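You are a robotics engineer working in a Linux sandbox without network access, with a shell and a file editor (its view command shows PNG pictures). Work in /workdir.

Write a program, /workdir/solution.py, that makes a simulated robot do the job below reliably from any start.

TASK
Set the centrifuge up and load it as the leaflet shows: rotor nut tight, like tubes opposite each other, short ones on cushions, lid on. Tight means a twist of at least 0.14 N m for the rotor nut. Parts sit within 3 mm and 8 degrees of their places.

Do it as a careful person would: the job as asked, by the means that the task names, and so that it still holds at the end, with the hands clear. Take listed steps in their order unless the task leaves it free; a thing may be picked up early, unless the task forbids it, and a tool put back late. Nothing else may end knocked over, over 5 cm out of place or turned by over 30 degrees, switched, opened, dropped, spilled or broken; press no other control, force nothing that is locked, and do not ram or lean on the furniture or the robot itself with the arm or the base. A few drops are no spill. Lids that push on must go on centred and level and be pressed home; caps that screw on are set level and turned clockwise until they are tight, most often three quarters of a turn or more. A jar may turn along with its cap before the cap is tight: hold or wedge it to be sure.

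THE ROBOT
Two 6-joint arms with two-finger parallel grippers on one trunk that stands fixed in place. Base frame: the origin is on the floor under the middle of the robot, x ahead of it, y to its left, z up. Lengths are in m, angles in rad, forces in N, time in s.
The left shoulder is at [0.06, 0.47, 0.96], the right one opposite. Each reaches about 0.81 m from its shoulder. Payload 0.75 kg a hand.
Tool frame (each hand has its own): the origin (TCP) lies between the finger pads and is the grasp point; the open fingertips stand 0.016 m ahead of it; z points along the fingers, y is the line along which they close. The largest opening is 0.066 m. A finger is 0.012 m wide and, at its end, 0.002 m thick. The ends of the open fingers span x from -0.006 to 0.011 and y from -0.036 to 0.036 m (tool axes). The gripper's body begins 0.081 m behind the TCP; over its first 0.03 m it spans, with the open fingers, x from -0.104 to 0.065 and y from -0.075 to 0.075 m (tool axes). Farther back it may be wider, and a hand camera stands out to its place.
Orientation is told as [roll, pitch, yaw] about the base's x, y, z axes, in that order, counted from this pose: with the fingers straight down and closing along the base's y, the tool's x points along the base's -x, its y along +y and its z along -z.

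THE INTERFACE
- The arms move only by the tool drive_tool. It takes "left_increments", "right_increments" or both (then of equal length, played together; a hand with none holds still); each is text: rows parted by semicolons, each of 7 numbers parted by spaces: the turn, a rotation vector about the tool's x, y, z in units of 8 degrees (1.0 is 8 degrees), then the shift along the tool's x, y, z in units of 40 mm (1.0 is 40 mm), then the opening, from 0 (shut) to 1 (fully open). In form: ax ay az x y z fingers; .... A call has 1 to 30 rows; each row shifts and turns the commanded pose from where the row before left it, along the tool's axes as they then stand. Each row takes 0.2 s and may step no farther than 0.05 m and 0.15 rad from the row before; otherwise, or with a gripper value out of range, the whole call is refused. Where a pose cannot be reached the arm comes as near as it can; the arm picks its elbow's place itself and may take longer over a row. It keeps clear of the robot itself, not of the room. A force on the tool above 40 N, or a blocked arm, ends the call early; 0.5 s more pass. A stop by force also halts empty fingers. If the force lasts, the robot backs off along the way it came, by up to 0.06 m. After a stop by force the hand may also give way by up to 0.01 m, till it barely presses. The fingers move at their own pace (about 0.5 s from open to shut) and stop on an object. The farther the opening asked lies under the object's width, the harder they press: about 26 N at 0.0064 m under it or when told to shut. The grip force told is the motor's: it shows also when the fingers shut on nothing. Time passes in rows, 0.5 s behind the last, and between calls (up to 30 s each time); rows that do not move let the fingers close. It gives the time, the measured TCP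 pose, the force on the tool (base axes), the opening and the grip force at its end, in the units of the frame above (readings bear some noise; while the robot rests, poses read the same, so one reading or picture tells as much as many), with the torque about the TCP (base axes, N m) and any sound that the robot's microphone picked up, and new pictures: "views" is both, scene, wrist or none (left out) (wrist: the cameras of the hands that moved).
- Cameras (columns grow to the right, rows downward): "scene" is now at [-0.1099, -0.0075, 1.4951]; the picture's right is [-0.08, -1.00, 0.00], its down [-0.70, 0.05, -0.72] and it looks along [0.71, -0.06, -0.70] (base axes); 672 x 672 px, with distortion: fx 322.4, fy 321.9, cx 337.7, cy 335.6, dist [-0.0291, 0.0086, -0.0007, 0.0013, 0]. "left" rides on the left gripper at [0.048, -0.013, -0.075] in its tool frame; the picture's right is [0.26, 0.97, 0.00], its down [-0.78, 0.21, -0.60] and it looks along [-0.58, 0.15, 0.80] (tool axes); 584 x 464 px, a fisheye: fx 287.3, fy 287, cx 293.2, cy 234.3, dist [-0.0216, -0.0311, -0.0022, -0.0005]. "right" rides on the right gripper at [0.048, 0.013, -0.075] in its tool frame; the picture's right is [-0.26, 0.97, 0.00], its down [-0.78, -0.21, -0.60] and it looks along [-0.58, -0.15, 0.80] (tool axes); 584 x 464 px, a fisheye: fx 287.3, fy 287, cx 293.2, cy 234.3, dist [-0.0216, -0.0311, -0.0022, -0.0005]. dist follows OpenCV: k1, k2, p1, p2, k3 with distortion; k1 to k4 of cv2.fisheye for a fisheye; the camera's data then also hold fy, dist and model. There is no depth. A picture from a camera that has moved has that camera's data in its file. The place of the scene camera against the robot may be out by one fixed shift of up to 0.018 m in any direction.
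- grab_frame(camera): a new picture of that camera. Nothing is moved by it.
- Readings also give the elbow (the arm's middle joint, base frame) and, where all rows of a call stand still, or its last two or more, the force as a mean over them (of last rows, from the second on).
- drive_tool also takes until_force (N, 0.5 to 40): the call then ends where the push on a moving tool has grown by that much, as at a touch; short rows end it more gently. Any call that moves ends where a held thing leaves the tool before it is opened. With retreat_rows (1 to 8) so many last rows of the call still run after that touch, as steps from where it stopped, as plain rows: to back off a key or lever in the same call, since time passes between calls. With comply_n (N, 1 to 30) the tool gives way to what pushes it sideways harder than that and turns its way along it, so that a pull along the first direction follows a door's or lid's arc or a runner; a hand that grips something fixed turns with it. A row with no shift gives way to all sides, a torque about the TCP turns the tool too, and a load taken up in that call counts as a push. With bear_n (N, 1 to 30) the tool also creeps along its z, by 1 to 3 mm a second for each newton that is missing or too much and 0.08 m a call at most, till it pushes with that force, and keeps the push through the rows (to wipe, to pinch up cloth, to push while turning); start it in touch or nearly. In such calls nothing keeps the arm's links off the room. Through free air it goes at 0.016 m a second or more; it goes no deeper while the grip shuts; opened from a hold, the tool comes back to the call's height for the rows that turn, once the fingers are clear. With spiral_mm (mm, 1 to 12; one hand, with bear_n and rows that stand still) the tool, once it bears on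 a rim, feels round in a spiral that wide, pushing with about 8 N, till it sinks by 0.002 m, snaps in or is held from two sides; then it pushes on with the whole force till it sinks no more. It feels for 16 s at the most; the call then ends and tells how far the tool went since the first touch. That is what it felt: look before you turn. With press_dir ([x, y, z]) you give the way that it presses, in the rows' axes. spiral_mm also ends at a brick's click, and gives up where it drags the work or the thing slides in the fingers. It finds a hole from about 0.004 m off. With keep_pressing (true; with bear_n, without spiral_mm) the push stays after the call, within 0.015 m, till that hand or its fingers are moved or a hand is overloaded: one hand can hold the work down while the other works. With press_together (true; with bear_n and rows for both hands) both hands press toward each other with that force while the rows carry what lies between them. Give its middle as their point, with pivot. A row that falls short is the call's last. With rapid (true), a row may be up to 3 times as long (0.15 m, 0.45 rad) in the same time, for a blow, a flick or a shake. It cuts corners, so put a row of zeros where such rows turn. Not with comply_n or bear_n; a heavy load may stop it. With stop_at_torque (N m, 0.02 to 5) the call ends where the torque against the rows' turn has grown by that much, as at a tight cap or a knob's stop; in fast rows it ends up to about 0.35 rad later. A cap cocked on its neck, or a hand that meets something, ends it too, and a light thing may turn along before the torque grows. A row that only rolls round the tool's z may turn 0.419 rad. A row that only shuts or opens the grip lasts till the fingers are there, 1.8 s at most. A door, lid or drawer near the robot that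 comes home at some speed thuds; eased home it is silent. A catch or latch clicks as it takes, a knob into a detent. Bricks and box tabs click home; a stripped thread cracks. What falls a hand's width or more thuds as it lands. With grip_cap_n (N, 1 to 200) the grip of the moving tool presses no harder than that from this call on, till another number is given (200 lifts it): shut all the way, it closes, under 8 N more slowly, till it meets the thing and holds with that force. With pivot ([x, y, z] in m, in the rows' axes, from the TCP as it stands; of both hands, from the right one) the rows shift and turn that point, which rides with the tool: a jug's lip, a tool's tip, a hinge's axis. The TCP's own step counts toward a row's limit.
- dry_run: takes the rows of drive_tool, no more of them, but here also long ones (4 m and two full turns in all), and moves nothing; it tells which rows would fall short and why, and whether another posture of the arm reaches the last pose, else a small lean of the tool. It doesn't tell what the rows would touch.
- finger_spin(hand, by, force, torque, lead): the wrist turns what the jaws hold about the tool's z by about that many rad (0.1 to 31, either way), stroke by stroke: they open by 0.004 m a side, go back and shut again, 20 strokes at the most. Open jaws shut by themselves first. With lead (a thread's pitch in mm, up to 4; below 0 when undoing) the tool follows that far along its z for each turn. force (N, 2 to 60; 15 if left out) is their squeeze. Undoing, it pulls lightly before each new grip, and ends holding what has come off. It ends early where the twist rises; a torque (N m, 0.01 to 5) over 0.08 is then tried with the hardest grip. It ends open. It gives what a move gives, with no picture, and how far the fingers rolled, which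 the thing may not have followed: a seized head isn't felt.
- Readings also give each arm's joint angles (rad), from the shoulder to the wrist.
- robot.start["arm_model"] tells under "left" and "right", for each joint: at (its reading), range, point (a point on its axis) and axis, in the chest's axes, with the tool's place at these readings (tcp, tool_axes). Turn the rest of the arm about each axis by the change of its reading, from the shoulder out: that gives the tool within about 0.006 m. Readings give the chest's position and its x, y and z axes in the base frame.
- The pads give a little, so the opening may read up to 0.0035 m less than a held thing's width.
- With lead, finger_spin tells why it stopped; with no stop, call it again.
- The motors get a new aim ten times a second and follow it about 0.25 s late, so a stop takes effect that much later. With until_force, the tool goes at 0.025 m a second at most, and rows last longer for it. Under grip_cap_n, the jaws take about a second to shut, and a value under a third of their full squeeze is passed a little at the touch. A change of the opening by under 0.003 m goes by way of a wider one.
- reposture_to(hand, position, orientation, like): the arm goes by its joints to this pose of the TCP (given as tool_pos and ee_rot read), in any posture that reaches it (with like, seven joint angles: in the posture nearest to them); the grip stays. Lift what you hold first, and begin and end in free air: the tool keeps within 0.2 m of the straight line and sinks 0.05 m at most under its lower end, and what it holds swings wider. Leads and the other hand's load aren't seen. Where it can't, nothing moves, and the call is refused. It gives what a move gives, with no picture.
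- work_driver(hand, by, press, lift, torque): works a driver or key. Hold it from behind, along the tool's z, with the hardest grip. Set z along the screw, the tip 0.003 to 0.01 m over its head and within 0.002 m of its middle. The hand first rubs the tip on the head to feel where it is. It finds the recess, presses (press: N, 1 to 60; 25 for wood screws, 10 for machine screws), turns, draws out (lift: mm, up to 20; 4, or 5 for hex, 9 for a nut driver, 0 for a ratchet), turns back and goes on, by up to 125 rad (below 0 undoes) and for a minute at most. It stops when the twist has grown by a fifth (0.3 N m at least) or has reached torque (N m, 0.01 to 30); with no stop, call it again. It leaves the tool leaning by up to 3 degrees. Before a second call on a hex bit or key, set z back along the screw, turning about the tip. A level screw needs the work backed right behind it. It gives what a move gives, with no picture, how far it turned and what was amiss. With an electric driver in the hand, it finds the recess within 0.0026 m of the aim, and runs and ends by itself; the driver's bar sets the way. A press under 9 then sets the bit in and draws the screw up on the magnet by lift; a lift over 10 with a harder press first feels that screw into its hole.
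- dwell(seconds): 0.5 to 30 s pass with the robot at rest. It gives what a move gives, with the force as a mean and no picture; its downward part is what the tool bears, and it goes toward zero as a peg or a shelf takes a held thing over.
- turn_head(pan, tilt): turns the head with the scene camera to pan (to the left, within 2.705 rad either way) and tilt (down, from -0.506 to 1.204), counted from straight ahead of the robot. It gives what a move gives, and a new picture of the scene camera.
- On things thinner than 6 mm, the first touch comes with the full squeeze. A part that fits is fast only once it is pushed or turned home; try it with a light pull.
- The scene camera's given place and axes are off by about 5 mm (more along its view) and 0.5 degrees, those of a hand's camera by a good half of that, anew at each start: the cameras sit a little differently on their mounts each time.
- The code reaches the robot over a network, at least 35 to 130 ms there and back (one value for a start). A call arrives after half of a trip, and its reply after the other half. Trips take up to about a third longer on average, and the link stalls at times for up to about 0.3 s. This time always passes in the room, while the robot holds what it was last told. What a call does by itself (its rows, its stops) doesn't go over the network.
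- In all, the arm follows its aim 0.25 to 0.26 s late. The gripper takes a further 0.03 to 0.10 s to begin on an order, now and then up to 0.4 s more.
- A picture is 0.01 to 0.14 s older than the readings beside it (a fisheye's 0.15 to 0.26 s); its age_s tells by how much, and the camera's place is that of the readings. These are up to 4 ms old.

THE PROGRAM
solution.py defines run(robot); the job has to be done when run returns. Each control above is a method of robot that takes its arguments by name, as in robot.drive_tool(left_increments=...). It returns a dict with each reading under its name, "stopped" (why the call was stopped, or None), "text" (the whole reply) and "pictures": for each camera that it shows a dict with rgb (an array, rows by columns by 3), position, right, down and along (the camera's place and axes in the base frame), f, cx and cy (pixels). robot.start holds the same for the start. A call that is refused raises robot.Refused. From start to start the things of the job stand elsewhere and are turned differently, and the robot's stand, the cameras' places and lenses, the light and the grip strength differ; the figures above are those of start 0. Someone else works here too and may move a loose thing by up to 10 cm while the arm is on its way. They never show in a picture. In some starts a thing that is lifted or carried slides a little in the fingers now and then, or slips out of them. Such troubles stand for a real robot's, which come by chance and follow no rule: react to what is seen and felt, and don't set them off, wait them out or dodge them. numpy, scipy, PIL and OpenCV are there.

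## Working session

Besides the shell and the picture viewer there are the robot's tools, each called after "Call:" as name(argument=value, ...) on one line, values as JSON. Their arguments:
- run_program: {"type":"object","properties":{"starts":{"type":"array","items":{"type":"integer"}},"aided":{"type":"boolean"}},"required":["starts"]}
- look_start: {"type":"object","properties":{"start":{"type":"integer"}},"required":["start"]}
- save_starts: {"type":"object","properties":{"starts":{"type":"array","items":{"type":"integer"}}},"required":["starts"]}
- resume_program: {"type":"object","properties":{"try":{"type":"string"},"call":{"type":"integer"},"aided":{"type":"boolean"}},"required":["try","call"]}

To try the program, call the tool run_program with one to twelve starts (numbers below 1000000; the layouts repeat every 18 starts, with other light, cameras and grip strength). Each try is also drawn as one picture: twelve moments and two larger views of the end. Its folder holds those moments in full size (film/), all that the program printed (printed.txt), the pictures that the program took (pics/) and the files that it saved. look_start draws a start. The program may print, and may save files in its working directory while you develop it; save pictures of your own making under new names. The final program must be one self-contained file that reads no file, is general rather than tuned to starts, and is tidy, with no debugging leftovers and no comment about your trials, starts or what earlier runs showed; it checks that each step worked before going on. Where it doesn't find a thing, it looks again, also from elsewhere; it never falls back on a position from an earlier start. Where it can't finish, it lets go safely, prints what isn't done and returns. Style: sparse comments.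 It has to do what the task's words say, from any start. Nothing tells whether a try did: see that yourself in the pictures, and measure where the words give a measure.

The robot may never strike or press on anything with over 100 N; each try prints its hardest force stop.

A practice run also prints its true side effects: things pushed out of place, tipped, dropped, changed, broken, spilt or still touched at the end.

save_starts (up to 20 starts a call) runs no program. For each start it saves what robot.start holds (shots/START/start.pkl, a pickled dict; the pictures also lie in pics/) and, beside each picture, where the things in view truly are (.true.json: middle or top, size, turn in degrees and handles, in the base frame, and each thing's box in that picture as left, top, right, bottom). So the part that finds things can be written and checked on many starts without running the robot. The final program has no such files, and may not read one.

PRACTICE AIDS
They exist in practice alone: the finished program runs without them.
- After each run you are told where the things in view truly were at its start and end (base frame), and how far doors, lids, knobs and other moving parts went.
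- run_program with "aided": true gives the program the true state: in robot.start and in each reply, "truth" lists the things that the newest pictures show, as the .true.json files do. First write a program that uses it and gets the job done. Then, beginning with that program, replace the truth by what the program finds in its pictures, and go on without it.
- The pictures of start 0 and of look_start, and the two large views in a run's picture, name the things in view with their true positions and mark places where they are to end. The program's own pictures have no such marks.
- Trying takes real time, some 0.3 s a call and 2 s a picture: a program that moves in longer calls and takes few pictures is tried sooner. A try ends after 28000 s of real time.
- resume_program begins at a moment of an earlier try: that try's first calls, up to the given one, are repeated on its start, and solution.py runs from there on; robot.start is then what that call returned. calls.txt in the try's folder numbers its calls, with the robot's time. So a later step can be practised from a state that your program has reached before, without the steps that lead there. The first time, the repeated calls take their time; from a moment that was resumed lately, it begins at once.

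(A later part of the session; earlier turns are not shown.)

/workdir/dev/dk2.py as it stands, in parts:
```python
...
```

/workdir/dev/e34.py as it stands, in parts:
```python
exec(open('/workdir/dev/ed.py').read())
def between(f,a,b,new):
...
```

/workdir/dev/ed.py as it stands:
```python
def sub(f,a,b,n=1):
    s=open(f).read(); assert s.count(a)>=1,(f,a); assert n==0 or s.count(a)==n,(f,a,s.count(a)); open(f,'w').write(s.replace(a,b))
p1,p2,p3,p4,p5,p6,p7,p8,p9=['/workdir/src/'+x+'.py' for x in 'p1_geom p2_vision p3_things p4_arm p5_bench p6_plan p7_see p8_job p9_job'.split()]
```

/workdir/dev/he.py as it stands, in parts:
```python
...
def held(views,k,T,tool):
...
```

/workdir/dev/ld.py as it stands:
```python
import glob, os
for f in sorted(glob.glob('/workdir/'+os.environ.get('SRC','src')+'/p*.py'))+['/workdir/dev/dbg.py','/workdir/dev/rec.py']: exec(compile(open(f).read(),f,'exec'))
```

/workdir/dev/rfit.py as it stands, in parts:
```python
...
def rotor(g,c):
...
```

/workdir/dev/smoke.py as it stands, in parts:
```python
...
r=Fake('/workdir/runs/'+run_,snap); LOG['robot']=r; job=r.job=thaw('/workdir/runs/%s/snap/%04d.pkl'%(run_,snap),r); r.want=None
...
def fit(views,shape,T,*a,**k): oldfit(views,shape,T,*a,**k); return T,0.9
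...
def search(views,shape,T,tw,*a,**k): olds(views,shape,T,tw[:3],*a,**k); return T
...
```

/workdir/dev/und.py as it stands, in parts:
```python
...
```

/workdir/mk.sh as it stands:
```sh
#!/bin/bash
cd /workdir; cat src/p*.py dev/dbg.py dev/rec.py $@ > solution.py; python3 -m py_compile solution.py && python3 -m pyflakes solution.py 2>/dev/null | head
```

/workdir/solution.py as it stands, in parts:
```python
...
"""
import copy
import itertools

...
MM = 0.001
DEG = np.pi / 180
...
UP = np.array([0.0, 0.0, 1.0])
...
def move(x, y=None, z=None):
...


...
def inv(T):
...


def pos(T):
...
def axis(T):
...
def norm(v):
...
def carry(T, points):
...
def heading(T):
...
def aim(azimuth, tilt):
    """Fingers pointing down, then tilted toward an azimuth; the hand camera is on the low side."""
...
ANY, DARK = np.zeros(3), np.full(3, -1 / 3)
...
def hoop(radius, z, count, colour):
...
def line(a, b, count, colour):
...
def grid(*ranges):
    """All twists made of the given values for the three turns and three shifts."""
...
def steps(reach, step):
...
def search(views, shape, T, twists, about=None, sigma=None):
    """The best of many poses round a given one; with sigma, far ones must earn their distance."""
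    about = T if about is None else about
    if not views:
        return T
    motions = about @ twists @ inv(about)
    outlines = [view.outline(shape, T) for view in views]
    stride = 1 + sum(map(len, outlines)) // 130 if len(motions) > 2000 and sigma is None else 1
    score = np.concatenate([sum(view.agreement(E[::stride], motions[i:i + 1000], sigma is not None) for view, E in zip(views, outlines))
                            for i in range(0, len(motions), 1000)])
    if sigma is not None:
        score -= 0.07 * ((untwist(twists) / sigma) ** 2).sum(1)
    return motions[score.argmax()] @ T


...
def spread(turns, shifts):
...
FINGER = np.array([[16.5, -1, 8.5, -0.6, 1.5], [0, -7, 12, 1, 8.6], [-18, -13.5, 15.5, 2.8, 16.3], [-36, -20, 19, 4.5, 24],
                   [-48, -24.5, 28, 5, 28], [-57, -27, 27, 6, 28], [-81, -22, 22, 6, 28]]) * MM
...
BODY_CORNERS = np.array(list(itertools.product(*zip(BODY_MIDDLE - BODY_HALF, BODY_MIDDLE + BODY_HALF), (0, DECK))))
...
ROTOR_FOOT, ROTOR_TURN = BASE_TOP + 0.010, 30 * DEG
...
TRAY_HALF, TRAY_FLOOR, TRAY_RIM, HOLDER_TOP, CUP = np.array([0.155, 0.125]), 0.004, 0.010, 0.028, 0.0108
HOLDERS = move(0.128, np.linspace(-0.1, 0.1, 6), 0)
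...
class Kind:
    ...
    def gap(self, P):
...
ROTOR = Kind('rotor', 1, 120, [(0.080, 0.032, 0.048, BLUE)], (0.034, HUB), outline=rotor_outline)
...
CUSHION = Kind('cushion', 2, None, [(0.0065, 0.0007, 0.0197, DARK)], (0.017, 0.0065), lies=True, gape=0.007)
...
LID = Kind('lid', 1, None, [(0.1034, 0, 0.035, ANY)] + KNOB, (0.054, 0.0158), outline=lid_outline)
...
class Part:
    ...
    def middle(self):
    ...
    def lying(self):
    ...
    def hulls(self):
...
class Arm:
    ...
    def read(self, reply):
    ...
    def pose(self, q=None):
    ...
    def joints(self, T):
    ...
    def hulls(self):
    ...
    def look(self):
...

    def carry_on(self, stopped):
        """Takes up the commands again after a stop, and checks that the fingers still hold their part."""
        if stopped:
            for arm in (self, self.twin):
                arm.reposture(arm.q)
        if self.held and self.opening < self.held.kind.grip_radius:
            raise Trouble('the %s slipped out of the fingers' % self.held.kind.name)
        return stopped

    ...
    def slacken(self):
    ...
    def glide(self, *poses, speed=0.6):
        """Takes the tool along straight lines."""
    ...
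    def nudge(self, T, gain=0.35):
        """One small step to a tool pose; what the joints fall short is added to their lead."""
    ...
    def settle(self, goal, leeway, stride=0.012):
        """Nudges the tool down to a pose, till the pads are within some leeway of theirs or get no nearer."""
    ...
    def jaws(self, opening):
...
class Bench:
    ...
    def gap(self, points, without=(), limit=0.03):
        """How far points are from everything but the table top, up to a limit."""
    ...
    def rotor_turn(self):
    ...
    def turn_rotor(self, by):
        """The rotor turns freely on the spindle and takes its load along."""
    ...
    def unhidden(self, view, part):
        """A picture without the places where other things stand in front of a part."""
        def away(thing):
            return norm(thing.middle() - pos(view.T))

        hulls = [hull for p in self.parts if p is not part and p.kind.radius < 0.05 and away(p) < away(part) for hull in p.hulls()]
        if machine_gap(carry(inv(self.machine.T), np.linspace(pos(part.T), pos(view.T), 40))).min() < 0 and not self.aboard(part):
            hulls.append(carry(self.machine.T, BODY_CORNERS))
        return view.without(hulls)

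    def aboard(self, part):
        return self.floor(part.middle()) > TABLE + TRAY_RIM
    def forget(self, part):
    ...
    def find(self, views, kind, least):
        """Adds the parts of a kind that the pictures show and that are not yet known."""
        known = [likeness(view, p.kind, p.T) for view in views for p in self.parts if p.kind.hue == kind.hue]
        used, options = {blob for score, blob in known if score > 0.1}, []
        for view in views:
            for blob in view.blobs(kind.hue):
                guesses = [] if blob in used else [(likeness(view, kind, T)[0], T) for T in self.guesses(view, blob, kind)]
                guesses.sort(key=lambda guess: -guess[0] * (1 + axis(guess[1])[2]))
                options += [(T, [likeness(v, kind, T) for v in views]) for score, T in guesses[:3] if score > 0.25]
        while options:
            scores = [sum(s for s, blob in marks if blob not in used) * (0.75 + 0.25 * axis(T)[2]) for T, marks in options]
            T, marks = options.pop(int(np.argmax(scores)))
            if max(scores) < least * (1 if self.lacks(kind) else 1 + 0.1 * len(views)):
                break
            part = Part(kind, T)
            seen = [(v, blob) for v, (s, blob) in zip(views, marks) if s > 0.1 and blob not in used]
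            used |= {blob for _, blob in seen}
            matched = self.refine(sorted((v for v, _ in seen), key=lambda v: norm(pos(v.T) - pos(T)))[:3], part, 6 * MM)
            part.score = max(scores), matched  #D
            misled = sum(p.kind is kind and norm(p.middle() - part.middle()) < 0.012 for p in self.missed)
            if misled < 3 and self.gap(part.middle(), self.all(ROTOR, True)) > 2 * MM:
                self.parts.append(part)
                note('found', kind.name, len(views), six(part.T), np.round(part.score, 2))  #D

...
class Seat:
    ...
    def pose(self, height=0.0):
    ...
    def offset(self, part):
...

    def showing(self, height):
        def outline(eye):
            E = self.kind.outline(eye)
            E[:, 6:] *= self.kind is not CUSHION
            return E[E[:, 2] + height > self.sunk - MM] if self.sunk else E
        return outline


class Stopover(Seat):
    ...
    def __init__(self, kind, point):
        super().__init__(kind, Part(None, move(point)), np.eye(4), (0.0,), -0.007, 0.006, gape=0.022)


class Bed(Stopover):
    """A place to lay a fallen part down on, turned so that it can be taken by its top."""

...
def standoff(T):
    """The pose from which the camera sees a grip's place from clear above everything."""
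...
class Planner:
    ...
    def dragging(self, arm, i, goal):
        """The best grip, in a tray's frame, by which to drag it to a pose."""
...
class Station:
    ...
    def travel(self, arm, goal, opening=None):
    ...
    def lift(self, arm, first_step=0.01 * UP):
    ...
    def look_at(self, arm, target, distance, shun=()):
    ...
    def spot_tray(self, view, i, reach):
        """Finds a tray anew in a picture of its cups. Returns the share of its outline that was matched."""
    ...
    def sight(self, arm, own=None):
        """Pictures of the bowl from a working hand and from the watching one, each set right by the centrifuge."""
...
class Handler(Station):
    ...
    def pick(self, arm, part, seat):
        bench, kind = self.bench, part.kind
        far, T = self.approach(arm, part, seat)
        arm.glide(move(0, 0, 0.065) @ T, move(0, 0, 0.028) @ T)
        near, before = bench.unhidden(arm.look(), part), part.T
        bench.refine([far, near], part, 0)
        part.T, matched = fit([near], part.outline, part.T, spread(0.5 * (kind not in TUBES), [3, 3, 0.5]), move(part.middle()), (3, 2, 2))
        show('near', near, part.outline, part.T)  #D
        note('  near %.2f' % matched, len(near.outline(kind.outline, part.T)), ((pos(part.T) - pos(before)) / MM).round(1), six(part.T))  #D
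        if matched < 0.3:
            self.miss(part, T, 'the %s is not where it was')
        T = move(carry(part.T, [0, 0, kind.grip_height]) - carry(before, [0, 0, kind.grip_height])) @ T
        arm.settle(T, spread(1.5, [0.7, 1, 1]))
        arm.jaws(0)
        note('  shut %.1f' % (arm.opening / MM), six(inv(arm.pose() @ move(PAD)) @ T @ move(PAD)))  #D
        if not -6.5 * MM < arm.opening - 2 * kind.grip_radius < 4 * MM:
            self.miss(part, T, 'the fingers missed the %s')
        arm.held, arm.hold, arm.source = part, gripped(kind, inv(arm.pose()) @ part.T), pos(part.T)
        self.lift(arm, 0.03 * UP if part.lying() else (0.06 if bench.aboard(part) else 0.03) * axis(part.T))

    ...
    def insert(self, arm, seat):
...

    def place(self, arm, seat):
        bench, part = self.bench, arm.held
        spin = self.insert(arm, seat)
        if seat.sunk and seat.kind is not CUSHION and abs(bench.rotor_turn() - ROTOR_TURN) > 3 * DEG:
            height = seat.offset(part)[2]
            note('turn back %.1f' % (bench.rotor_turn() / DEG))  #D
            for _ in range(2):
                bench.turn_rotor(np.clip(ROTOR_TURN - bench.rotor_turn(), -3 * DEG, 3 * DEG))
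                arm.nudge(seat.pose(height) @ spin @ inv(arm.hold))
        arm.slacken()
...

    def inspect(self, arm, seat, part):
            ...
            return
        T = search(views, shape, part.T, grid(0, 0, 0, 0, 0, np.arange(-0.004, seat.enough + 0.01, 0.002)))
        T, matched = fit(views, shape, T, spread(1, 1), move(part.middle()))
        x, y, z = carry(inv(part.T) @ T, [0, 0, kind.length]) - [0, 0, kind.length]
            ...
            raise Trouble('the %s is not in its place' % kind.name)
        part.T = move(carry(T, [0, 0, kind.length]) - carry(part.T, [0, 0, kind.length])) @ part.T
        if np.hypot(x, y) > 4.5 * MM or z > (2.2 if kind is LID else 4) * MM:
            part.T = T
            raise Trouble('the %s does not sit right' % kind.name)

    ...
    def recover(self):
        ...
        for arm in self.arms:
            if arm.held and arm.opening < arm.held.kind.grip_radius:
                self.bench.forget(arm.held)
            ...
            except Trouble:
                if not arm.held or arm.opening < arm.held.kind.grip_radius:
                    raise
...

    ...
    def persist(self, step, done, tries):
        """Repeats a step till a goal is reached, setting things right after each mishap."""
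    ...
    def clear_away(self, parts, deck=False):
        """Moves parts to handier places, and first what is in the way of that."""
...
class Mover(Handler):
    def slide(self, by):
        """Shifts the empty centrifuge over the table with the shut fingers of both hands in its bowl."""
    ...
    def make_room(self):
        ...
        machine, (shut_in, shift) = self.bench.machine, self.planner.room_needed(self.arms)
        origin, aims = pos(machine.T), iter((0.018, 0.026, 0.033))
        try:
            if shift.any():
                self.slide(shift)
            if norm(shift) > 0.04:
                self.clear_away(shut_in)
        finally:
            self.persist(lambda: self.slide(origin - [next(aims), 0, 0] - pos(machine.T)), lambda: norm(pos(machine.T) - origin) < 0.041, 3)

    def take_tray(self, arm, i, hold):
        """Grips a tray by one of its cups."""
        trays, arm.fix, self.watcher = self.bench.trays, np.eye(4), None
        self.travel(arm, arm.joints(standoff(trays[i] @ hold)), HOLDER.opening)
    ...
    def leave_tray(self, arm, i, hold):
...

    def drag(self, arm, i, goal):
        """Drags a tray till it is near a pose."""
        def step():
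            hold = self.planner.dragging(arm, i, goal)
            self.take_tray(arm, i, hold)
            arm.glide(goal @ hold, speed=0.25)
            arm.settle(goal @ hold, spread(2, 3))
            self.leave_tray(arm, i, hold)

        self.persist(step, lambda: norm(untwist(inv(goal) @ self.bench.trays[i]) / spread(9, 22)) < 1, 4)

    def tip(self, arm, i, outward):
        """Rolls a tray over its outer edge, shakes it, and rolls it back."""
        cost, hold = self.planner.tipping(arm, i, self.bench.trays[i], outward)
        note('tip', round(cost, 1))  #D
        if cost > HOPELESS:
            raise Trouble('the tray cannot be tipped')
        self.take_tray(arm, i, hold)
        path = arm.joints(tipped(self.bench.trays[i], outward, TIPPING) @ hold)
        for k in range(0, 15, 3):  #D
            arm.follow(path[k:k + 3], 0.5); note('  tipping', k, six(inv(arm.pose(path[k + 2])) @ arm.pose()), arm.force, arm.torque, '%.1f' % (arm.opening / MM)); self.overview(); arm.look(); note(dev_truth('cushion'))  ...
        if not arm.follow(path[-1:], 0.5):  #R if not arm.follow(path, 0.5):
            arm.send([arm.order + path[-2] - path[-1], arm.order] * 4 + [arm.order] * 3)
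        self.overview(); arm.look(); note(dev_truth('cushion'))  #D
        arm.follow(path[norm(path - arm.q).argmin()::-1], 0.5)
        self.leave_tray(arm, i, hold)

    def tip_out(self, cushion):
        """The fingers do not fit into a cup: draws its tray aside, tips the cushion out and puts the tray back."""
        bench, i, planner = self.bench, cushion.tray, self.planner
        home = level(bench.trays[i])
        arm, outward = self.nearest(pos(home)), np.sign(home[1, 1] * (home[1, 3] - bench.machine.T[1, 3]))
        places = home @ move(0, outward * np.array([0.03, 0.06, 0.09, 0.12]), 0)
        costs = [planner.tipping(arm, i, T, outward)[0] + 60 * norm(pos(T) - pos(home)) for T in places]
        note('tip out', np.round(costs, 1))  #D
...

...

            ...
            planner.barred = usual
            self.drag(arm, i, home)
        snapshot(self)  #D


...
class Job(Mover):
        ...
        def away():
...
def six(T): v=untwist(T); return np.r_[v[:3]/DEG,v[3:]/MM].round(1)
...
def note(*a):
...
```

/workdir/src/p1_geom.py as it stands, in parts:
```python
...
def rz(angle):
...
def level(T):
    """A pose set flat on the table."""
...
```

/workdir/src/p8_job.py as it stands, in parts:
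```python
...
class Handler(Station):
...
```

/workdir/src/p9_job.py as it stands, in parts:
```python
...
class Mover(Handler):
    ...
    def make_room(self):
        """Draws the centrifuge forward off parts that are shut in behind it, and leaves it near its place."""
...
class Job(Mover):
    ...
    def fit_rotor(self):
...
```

```bash
cd /workdir; cat > dev/e34b.py <<'E'
exec(open('/workdir/dev/ed.py').read())
def between(f,a,b,new):
    s=open(f).read(); i=s.index(a); j=s.index(b,i); open(f,'w').write(s[:i]+new+s[j:])
sub(p1,"import copy\n","import contextlib\nimport copy\n")
# finds
sub(p5,'''        while options:
            scores = [sum(s for s, blob in marks if blob not in used) * (0.75 + 0.25 * axis(T)[2]) for T, marks in options]
''','''        fallen = 0.75 if any(p.kind is kind for p in self.missed) else 0.45
        while options:
            scores = [sum(s for s, blob in marks if blob not in used) * (1 if axis(T)[2] > 0.5 else fallen) for T, marks in options]
''')
sub(p5,"if misled < 3 and self.gap(","if matched > (0.55 if kind is CUSHION and part.lying() else 0.3) and misled < 3 and self.gap(")
sub(p5,'''            hulls.append(carry(self.machine.T, BODY_CORNERS))
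''','''            hulls.append(carry(self.machine.T, BODY_CORNERS))
        if part.kind is CUSHION:
            hulls += [hull for tray in self.trays for hull in carry(tray @ HOLDERS, hoop(CUP, HOLDER_TOP, 12, ANY)[:, :3])]
''')
# slips
sub(p4,'''        if self.held and self.opening < self.held.kind.grip_radius:
''','''        if self.dropped():
''')
sub(p4,'''    def carry_on(self, stopped):''','''    def dropped(self):
        return self.held is not None and self.opening < self.held.kind.grip_radius

    def carry_on(self, stopped):''')
sub(p8,"if arm.held and arm.opening < arm.held.kind.grip_radius:","if arm.dropped():")
sub(p8,"if not arm.held or arm.opening < arm.held.kind.grip_radius:","if not arm.held or arm.dropped():")
between(p8,"    def place(self, arm, seat):","        if not views:\n            return\n        if kind is CUSHION",'''    def turn_back(self, arm, seat, spin):
        """Steers the rotor by a part that is in it, if it has turned away."""
        bench, height = self.bench, seat.offset(arm.held)[2]
        if seat.sunk and seat.kind is not CUSHION and abs(bench.rotor_turn() - ROTOR_TURN) > 3 * DEG:
            note('turn back %.1f' % (bench.rotor_turn() / DEG))  #D
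            for _ in range(2):
                bench.turn_rotor(np.clip(ROTOR_TURN - bench.rotor_turn(), -3 * DEG, 3 * DEG))
                arm.nudge(seat.pose(height) @ spin @ inv(arm.hold))

    def place(self, arm, seat):
        part, fell = arm.held, False
        try:
            self.turn_back(arm, seat, self.insert(arm, seat))
        except Trouble as trouble:
            fell = arm.dropped() and seat.catches(part)
            if not fell:
                raise
            print(trouble)
            note('TROUBLE (over its seat)', trouble, seat.offset(part) / MM)  #D
        arm.slacken()
        part.T, arm.held = seat.pose(), None
        arm.jaws(2 * seat.kind.grip_radius + seat.gape)
        self.lift(arm, 0.02 * axis(seat.pose()))
        if not isinstance(seat, Stopover):
            self.inspect(arm, seat, part, fell)
            part.seated, seat.part = True, part

    def inspect(self, arm, seat, part, fell=False):
        """Makes sure that a part has stayed in its seat, or has fallen into it."""
        views, shape, kind = self.sight(arm), seat.showing(0), seat.kind
        part.T = seat.pose()
''')
between(p8,"        T = search(views, shape, part.T, grid(0, 0, 0, 0, 0, np.arange(-0.004","        T, matched = fit(views, shape, T, spread(1, 1), move(part.middle()))",
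'''        turns, heights = steps(0.52 * (fell and kind is ROTOR), 0.04), np.arange(-0.004, seat.enough + (0.03 if fell else 0.01), 0.002)
        T = search(views, shape, part.T, grid(0, 0, turns, 0, 0, heights))
''')
sub(p8,"        if matched < 0.3:\n            self.bench.forget(part)","        if matched < (0.45 if fell else 0.3):\n            self.bench.forget(part)")
sub(p8,'''        part.T = move(carry(T, [0, 0, kind.length]) - carry(part.T, [0, 0, kind.length])) @ part.T
        if np.hypot(x, y) > 4.5 * MM or z > (2.2 if kind is LID else 4) * MM:
''','''        part.T = move(carry(T, [0, 0, kind.length]) - carry(part.T, [0, 0, kind.length])) @ part.T
        if np.hypot(x, y) > 4.5 * MM or z > (2.2 if kind is LID else 4) * MM or abs(heading(inv(part.T) @ T)) > 10 * DEG:
''')
sub(p6,'''    def showing(self, height):''','''    def catches(self, part):
        """Whether a part that falls from where it is may land in the seat. A cushion could not be seen there."""
        x, y, height = self.offset(part)
        return np.hypot(x, y) < 0.02 and height < self.rims[0] + (0.004 if self.kind is CUSHION else 0.1)

    def showing(self, height):''')
sub(p6,'''-0.007, 0.006, gape=0.022)
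''','''-0.007, 0.006, gape=0.022)

    def catches(self, part):
        return False
''')
# slides
between(p9,"        origin, aims = pos(machine.T), iter(","        finally:\n            self.persist(lambda: self.slide(origin",'''        origin, aims = pos(machine.T), iter((0.018, 0.026, 0.033))

        def to_go():
            x, y, _ = origin + shift - pos(machine.T)
            return np.array([x, np.clip(y, 1.5 * x, -1.5 * x), 0])

        try:
            with contextlib.suppress(Trouble):
                self.persist(lambda: self.slide(to_go()), lambda: to_go()[0] > -0.008, 3)
            if norm(shift) > 0.04:
                self.clear_away(shut_in)
''')
# tray
between(p9,"    def drag(self, arm, i, goal):","    def tip(self",'''    def drag(self, arm, i, goal):
        """Drags a tray till its cups are near their places in a pose."""
        def step():
            hold = self.planner.dragging(arm, i, goal)
            self.take_tray(arm, i, hold)
            arm.glide(goal @ hold, speed=0.25)
            arm.settle(goal @ hold, spread(2, 3))
            self.leave_tray(arm, i, hold)

        self.persist(step, lambda: norm((pos(goal @ HOLDERS) - pos(self.bench.trays[i] @ HOLDERS))[:, :2].mean(0)) < 0.015, 4)

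    def square_up(self, arm, i, goal, outward):
        """A tray swings round the cup that it is dragged by: pushes its other end back into line."""
        trays, corner = self.bench.trays, np.array([-0.1, outward * TRAY_HALF[1], 0])

        def step():
            arm.fix, self.watcher = np.eye(4), None
            hold = move(corner + [0, outward * 2 * MM, 4 * MM]) @ aim(0, 0) @ move(0, 0, -FINGER[0, 0])
            beside = move(0, outward * 0.01, 0) @ hold
            self.travel(arm, arm.joints(standoff(trays[i] @ beside)), 0)
            self.spot_tray(arm.look(), i, 0.008)
            T = trays[i] @ beside
            arm.glide(move(0.02 * UP) @ T)
            arm.settle(T, spread(3, 1.5))
            arm.glide(move((pos(goal @ hold) - pos(T)) * [1, 1, 0]) @ T, speed=0.25)
            note('  pushed', six(inv(goal @ hold) @ arm.pose()), arm.force)  #D
            trays[i] = goal
            self.lift(arm, outward * 0.005 * goal[:3, 1] + 0.02 * UP)
            for view in self.look_at(arm, pos(goal), 0.28):
                self.spot_tray(view, i, 0.032)

        self.persist(step, lambda: (carry(inv(goal) @ trays[i], corner) - corner)[1] * outward < 0.025, 2)

''')
sub(p9,'''            self.drag(arm, i, home)
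''','''            self.drag(arm, i, home)
            self.square_up(arm, i, home, outward)
''')
E
python3 dev/e34b.py && ./mk.sh; python3 dev/und.py solution.py; python3 dev/dk2.py 0 > /tmp/a0.txt 2>&1 & python3 dev/dk2.py 1 > /tmp/a1.txt 2>&1; wait; cat /tmp/a0.txt /tmp/a1.txt | cut -c1-200; cat dev/smoke.py
```

```text
010_start2 18/18 11s lid 419,-212 6.1 0.77 | rot 454,275 6.2 1.00 | cus 592,452 5.6 0.94 | cus 302,312 2.9 0.92 []
021_start1 18/18 12s lid 417,-414 10.0 0.68 | rot 451,360 3.6 0.88 | cus 295,57 6.7 0.84 | cus 269,247 2.0 0.95 []
021_start12 18/18 11s lid 412,-319 8.0 0.70 | rot 649,162 6.9 0.79 | cus 513,233 4.2 0.64 | cus 518,162 2.8 0.62 []
021_start15 18/18 12s lid 387,-306 4.1 0.65 | rot 284,322 3.6 0.88 | cus 657,348 7.8 0.96 | cus 313,161 2.8 1.00 []
021_start17 18/18 11s lid 411,-215 6.7 0.68 | rot 657,63 7.1 0.97 | cus 476,281 7.2 0.94 | cus 256,262 5.7 0.99 []
021_start4 18/18 12s lid 414,-209 6.8 0.64 | rot 302,244 4.8 0.89 | cus 467,220 5.0 0.85 | cus 291,425 2.6 0.94 []
025_start4 18/18 13s lid 414,-209 6.5 0.65 | rot 302,244 4.6 0.79 | cus 465,219 5.2 0.69 | cus 291,423 2.7 0.94 []
031_start71 18/18 11s lid 412,-215 4.8 0.63 | rot 659,63 6.7 0.83 | cus 477,280 6.3 0.96 | cus 256,262 5.2 0.90 []
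033_start74 18/17 11s lid 419,-210 7.0 0.81 | rot 454,275 7.8 0.85 | cus 591,454 7.6 1.00 | cus 302,312 3.6 0.85 []
033_start88 18/18 11s lid 423,-337 8.5 0.61 | rot 663,233 4.7 0.81 | cus 562,454 6.4 0.91 | cus 516,425 5.2 0.94 []
010_start7 18/18 11s lid 414,-262 6.6 0.65 | rot 616,224 6.7 0.90 | cus 630,297 7.7 0.94 | cus 644,379 7.0 1.00 []
021_start11 18/18 10s lid 410,-212 6.0 0.67 | rot 311,296 4.2 0.86 | cus 282,255 3.6 0.97 | cus 302,376 3.1 0.76 []
021_start13 18/18 11s lid 410,-316 9.1 0.78 | rot 261,302 3.2 0.72 | cus 614,91 9.3 0.95 | cus 441,417 3.1 0.72 []
021_start16 18/18 11s lid 422,-338 9.9 0.73 | rot 663,232 6.1 0.94 | cus 561,454 5.4 1.00 | cus 516,425 3.9 0.98 []
021_start2 18/18 11s lid 420,-212 6.9 0.70 | rot 455,275 8.2 0.98 | cus 592,453 6.6 0.99 | cus 303,311 2.9 0.87 []
021_start9 18/18 11s lid 419,-411 12.0 0.61 | rot 608,-122 4.8 0.94 | cus 435,57 9.5 0.94 | cus 457,334 2.2 0.60 []
025_start6 18/18 11s lid 410,-199 7.0 0.74 | rot 370,258 7.3 0.89 | cus 428,554 4.2 0.70 | cus 307,268 4.2 0.95 []
030_start37 18/18 11s lid 417,-416 8.6 0.72 | rot 451,359 2.8 0.88 | cus 294,56 7.3 0.95 | cus 269,247 2.3 0.91 []
032_start70 18/18 10s lid 421,-338 7.4 0.73 | rot 662,231 4.6 0.92 | cus 561,453 5.1 0.88 | cus 515,423 4.5 0.89 []
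033_start82 18/18 10s lid 415,-312 9.2 0.77 | rot 319,319 3.5 0.85 | cus 609,421 4.4 0.75 | cus 560,220 2.9 0.78 []
# perfect kinematics, stale pictures: only to shake out Python errors
exec(open('/workdir/dev/ld.py').read())
import tempfile; os.chdir(tempfile.mkdtemp())
class Fake(Replayer):
    def __init__(s,folder,n):
        super().__init__(folder,n); s.last=[r for _,_,r in s.log[:n+1] if 'left_tool_pos' in r][-1].copy(); s.last.pop('pictures',None)
        s.q={k:np.delete(s.last[k+'_joint angles'],2) for k in SHOULDER}; s.cmd=dict(s.q); s.job=None
        s.shots=[(c,p) for _,_,r in s.log[n:] for c,p in (r.get('pictures') or {}).items()]
    def reply(s):
        s.n+=1; r=dict(s.last,stopped=None,text='')
        for a in s.job.arms:
            k=a.side; q=s.q[k]; T=forward(k,q)@ry(np.pi)
            r.update({k+'_tool_pos':pos(T),k+'_ee_rot':Rotation.from_matrix(T[:3,:3]).as_euler('xyz'),k+'_joint angles':np.insert(q,2,0),k+'_opening':max(a.grip*STROKE,2*s.want.grip_radius-0.002 if s.want else 0)})
        return r
    def setq(s,k,c):
        s.cmd[k]=c; a=[a for a in s.job.arms if a.side==k][0]; s.q[k]=c-SAG*gravity(k,c)-a.taut*PLAY
    def drive_tool(s,**kw):
        k='left' if 'left_increments' in kw else 'right'; a=[a for a in s.job.arms if a.side==k][0]
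        s.setq(k,a.order); return s.reply()
    def reposture_to(s,hand,like,**kw): s.setq(hand,np.delete(like,2)); return s.reply()
    def grab_frame(s,camera):
        s.n+=1; ps=[p for c,p in s.shots if c==camera]
        if camera=='scene': ps=[r['pictures']['scene'] for _,_,r in s.log if 'scene' in (r.get('pictures') or {})]; return unpack({'pictures':{camera:ps[-1]}})
        a=[a for a in s.job.arms if a.side==camera][0]; C=forward(camera,s.q[camera])@a.told_mount
        p=dict(min(ps,key=lambda p:norm(np.array(p['position'])-pos(C))+0.1*norm(np.array(p['right'])-C[:3,0])),position=pos(C),right=C[:3,0],down=C[:3,1],along=C[:3,2])
        return unpack({'pictures':{camera:p}})
run_,snap=sys.argv[1],int(sys.argv[2])
r=Fake('/workdir/runs/'+run_,snap); LOG['robot']=r; job=r.job=thaw('/workdir/runs/%s/snap/%04d.pkl'%(run_,snap),r); r.want=None
snapshot=lambda *a:0
oldpick=Handler.pick
def pick(self,arm,part,seat): r.want=part.kind; return oldpick(self,arm,part,seat)
Handler.pick=pick
oldfit=fit
def fit(views,shape,T,*a,**k): oldfit(views,shape,T,*a,**k); return T,0.9
olds=search
def search(views,shape,T,tw,*a,**k): olds(views,shape,T,tw[:3],*a,**k); return T
Station.notice=lambda *a:0

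if len(sys.argv)>3:
    seat=Seat(SLEEVE, job.bench.all(ROTOR,True)[0], MOUTH @ move(0, 0, -0.058), (0.058,), 0.008, 0.03, 0.058)
    arm,part,seat=job.planner.next_move(job.arms,[seat]); job.pick(arm,part,seat); job.bench.turn_rotor(0.1); job.coax(arm,seat,job.poise(arm,seat)); job.place(arm,seat)
    seat=Seat(SLEEVE, job.bench.all(ROTOR,True)[0], rz(np.pi)@MOUTH @ move(0, 0, -0.058), (0.058,), 0.008, 0.03, 0.058)
    arm,part,seat=job.planner.next_move(job.arms,[seat]); job.pick(arm,part,seat); job.recover()
    part.T=move(0.6,0.45,TABLE+0.011)@ry(np.pi/2); print(job.planner.next_move(job.arms,[seat])); job.bring(*job.planner.turning(job.arms,part)[1:])
else: job.work(); job.finish()
```

```bash
cd /workdir; ls runs/033_start82/snap runs/033_start88/snap; sed '/^if len(sys.argv)>3:/,$d' dev/smoke.py > dev/smoke2.py; cat >> dev/smoke2.py <<'E'
b=job.bench; arm=job.arms[0]
if sys.argv[3]=='tray':
    home=level(b.trays[0]); b.parts=[p for p in b.parts if p.middle()[1]<0]
    b.trays[0]=home@move(0.128,0,0)@rz(-0.3)@move(-0.128,0,0); job.square_up(arm,0,home,1); print(six(b.trays[0]))
elif sys.argv[3]=='room': job.make_room()
else:
    oldlower=Handler.lower
    def lower(self,arm,seat,spin):
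        r.want=None; arm.nudge(arm.pose())
    Handler.lower=lower; job.fit_rotor(); print(job.rotor.seated)
E
python3 dev/smoke2.py 033_start88 58 tray 2>&1 | tail -12 | cut -c1-200; python3 dev/smoke2.py 033_start88 58 room 2>&1 | grep -v "push\|settle\|lower" | tail -22 | cut -c1-200; python3 dev/smoke2.py 033_start82 $(ls runs/033_start82/snap | tail -1 | sed 's/^0*//;s/.pkl//') slip 2>&1 | tail -12 | cut -c1-200
```

```text
runs/033_start82/snap:
0056.pkl
0095.pkl

runs/033_start88/snap:
0058.pkl
0118.pkl
 60    0   tray 0.90 [ 0.  0.  0.  0. -0.  0.] [  0.    0.  -16.3 435.9 283.2 740. ]
 61    0    settle [ -0.    0.   -0.   -0.    0.1 -20. ] [ 0.1 -0.8 -1.9]
 62    0    settle [ 0. -0.  0. -0. -0. -8.] [ 0.1 -0.8 -1.9]
 63    0    settle [ 0.  0.  0.  0. -0.  0.] [ 0.1 -0.8 -1.9]
 64    0   pushed [-0.   0.  17.2  0.1  0.1 -0. ] [ 0.1 -0.8 -1.9]
 67    0   tray 0.90 [ 0.  0. -0.  0.  0.  0.] [  0.    0.    0.9 430.8 245.2 740. ]
[  0.    0.    0.9 430.8 245.2 740. ]
 93    5   grip 2.3 [  33.9 -126.4  -15.8   46.4   -0.    47.3] [ 0.69  1.14  0.78 -0.35  0.39  0.4 ]
 95    5   near 0.90 73 [0. 0. 0.] [  0.    0.    0.  645.2 -24.4 740. ]
 99    5   shut 13.8 [-0.  -0.   0.  -0.1  0.  -0. ]
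100    5 place green tube 0.2 [ 0.25  0.64  1.72 -1.05  1.09  2.2 ]
104    5   held 0.90 [55, 55] [-0.  0.  0. -0. -0.  0.] to seat [   0.    0. -105.    0.    0.   22.]
113    8 options clear [(np.float64(8.9), 'l', 'damper ring', [0.466, 0.462, 0.74]), (np.float64(6.5), 'l', 'sleeve', [0.626, 0.282, 0.74])]
115    8 far sleeve left 0.90 0.00 99 [  0.    0.    0.  631.3 119.3 740. ] [ 0.1 -0.1 -0.5]
115    8   grip 0.4 [ -37.7 -140.8   11.9   39.3   -0.    62.3] [ 0.57  0.94  1.02 -0.07  0.6  -0.04]
117    8   near 0.90 101 [0. 0. 0.] [  0.    0.    0.  631.3 119.3 740. ]
121    8   shut 21.0 [ 0.  -0.   0.   0.  -0.6 -0. ]
122    8 place sleeve 0.1 [ 0.46  0.72  1.36 -0.69  0.7   1.05]
126    8   held 0.90 [65, 65] [-0. -0. -0. -0.  0.  0.] to seat [-0.   0.  45.   0.1  0.3 21.9]
135    9 options clear [(np.float64(3.4), 'l', 'damper ring', [0.466, 0.462, 0.74])]
137    9 far damper ring left 0.90 0.00 74 [  0.    0.    0.  606.7  42.3 740. ] [-0.  -0.1  0. ]
137    9   grip 3.8 [ -71.6 -124.    26.1    9.4    0.    18.3] [ 0.59  1.16  0.81  0.5   0.63 -0.92]
139   10   near 0.90 74 [0. 0. 0.] [  0.    0.    0.  606.7  42.3 740. ]
143   10   shut 33.4 [-0. -0.  0. -0.  0. -0.]
144   10 place damper ring 0.2 [-0.28  0.66  1.78  0.72  1.11 -2.46]
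147   10   held 0.90 [37] [-0. -0. -0. -0. -0.  0.] to seat [  0.    0.  -30.    0.    0.   21.9]
156   10 slide left 2.5 [163.9 -43.9  36.3 366.1   4.5 819.3] [ 1.08  0.67  1.47 -0.41  0.68 -2.44]
157   11 slide right 1.9 [-113.7 -113.7  -37.3  420.5  -95.8  818.6] [0.7  0.56 1.72 0.62 0.51 1.75]
186   11 relocate 0.9 [ 0.   0.   0.  56.5 31.4  0. ]
103    0   shut 35.0 [ 0.  -0.  -0.   0.1  0.1  0.2]
104    0 place rotor 0.1 [ 0.92  0.75  1.    0.08  0.87 -0.09]
109    0   anchor land left 0.9 1 [-0. -0.  0. -0.  0. -0.]
109    0   anchor land right 0.9 147 [-0.  0. -0.  0. -0.  0.]
109    0   held 0.90 [177] [-0.  0.  0. -0.  0.  0.] to seat [-0.  -0.  -0.  -0.  -0.  78.4]
109    0   watched 0.90 [110] [ 0.  0. -0. -0. -0. -0.] to seat [-0.  -0.  -0.  -0.  -0.  78.4]
the rotor slipped out of the fingers
110    0 TROUBLE (over its seat) the rotor slipped out of the fingers [-0.05 -0.04 78.51]
115    0   anchor land left 0.9 129 [ 0.  0.  0. -0.  0. -0.]
115    0   anchor land right 0.9 155 [-0. -0. -0.  0. -0.  0.]
115    1   after 0.90 [219, 282] [ 0.  0.  0.  0. -0.  0.] [ 0. -0.  0.]
True
```

```bash
cd /workdir; python3 - <<'E'
exec(open('/workdir/dev/ed.py').read())
sub(p8,"        if not views:\n            return\n        if kind is CUSHION","        if not views and (kind is CUSHION or not fell):\n            return\n        if kind is CUSHION")
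E
./mk.sh; python3 dev/und.py solution.py; rm -rf src_034; cp -r src src_034
```

```text
(no output)
```

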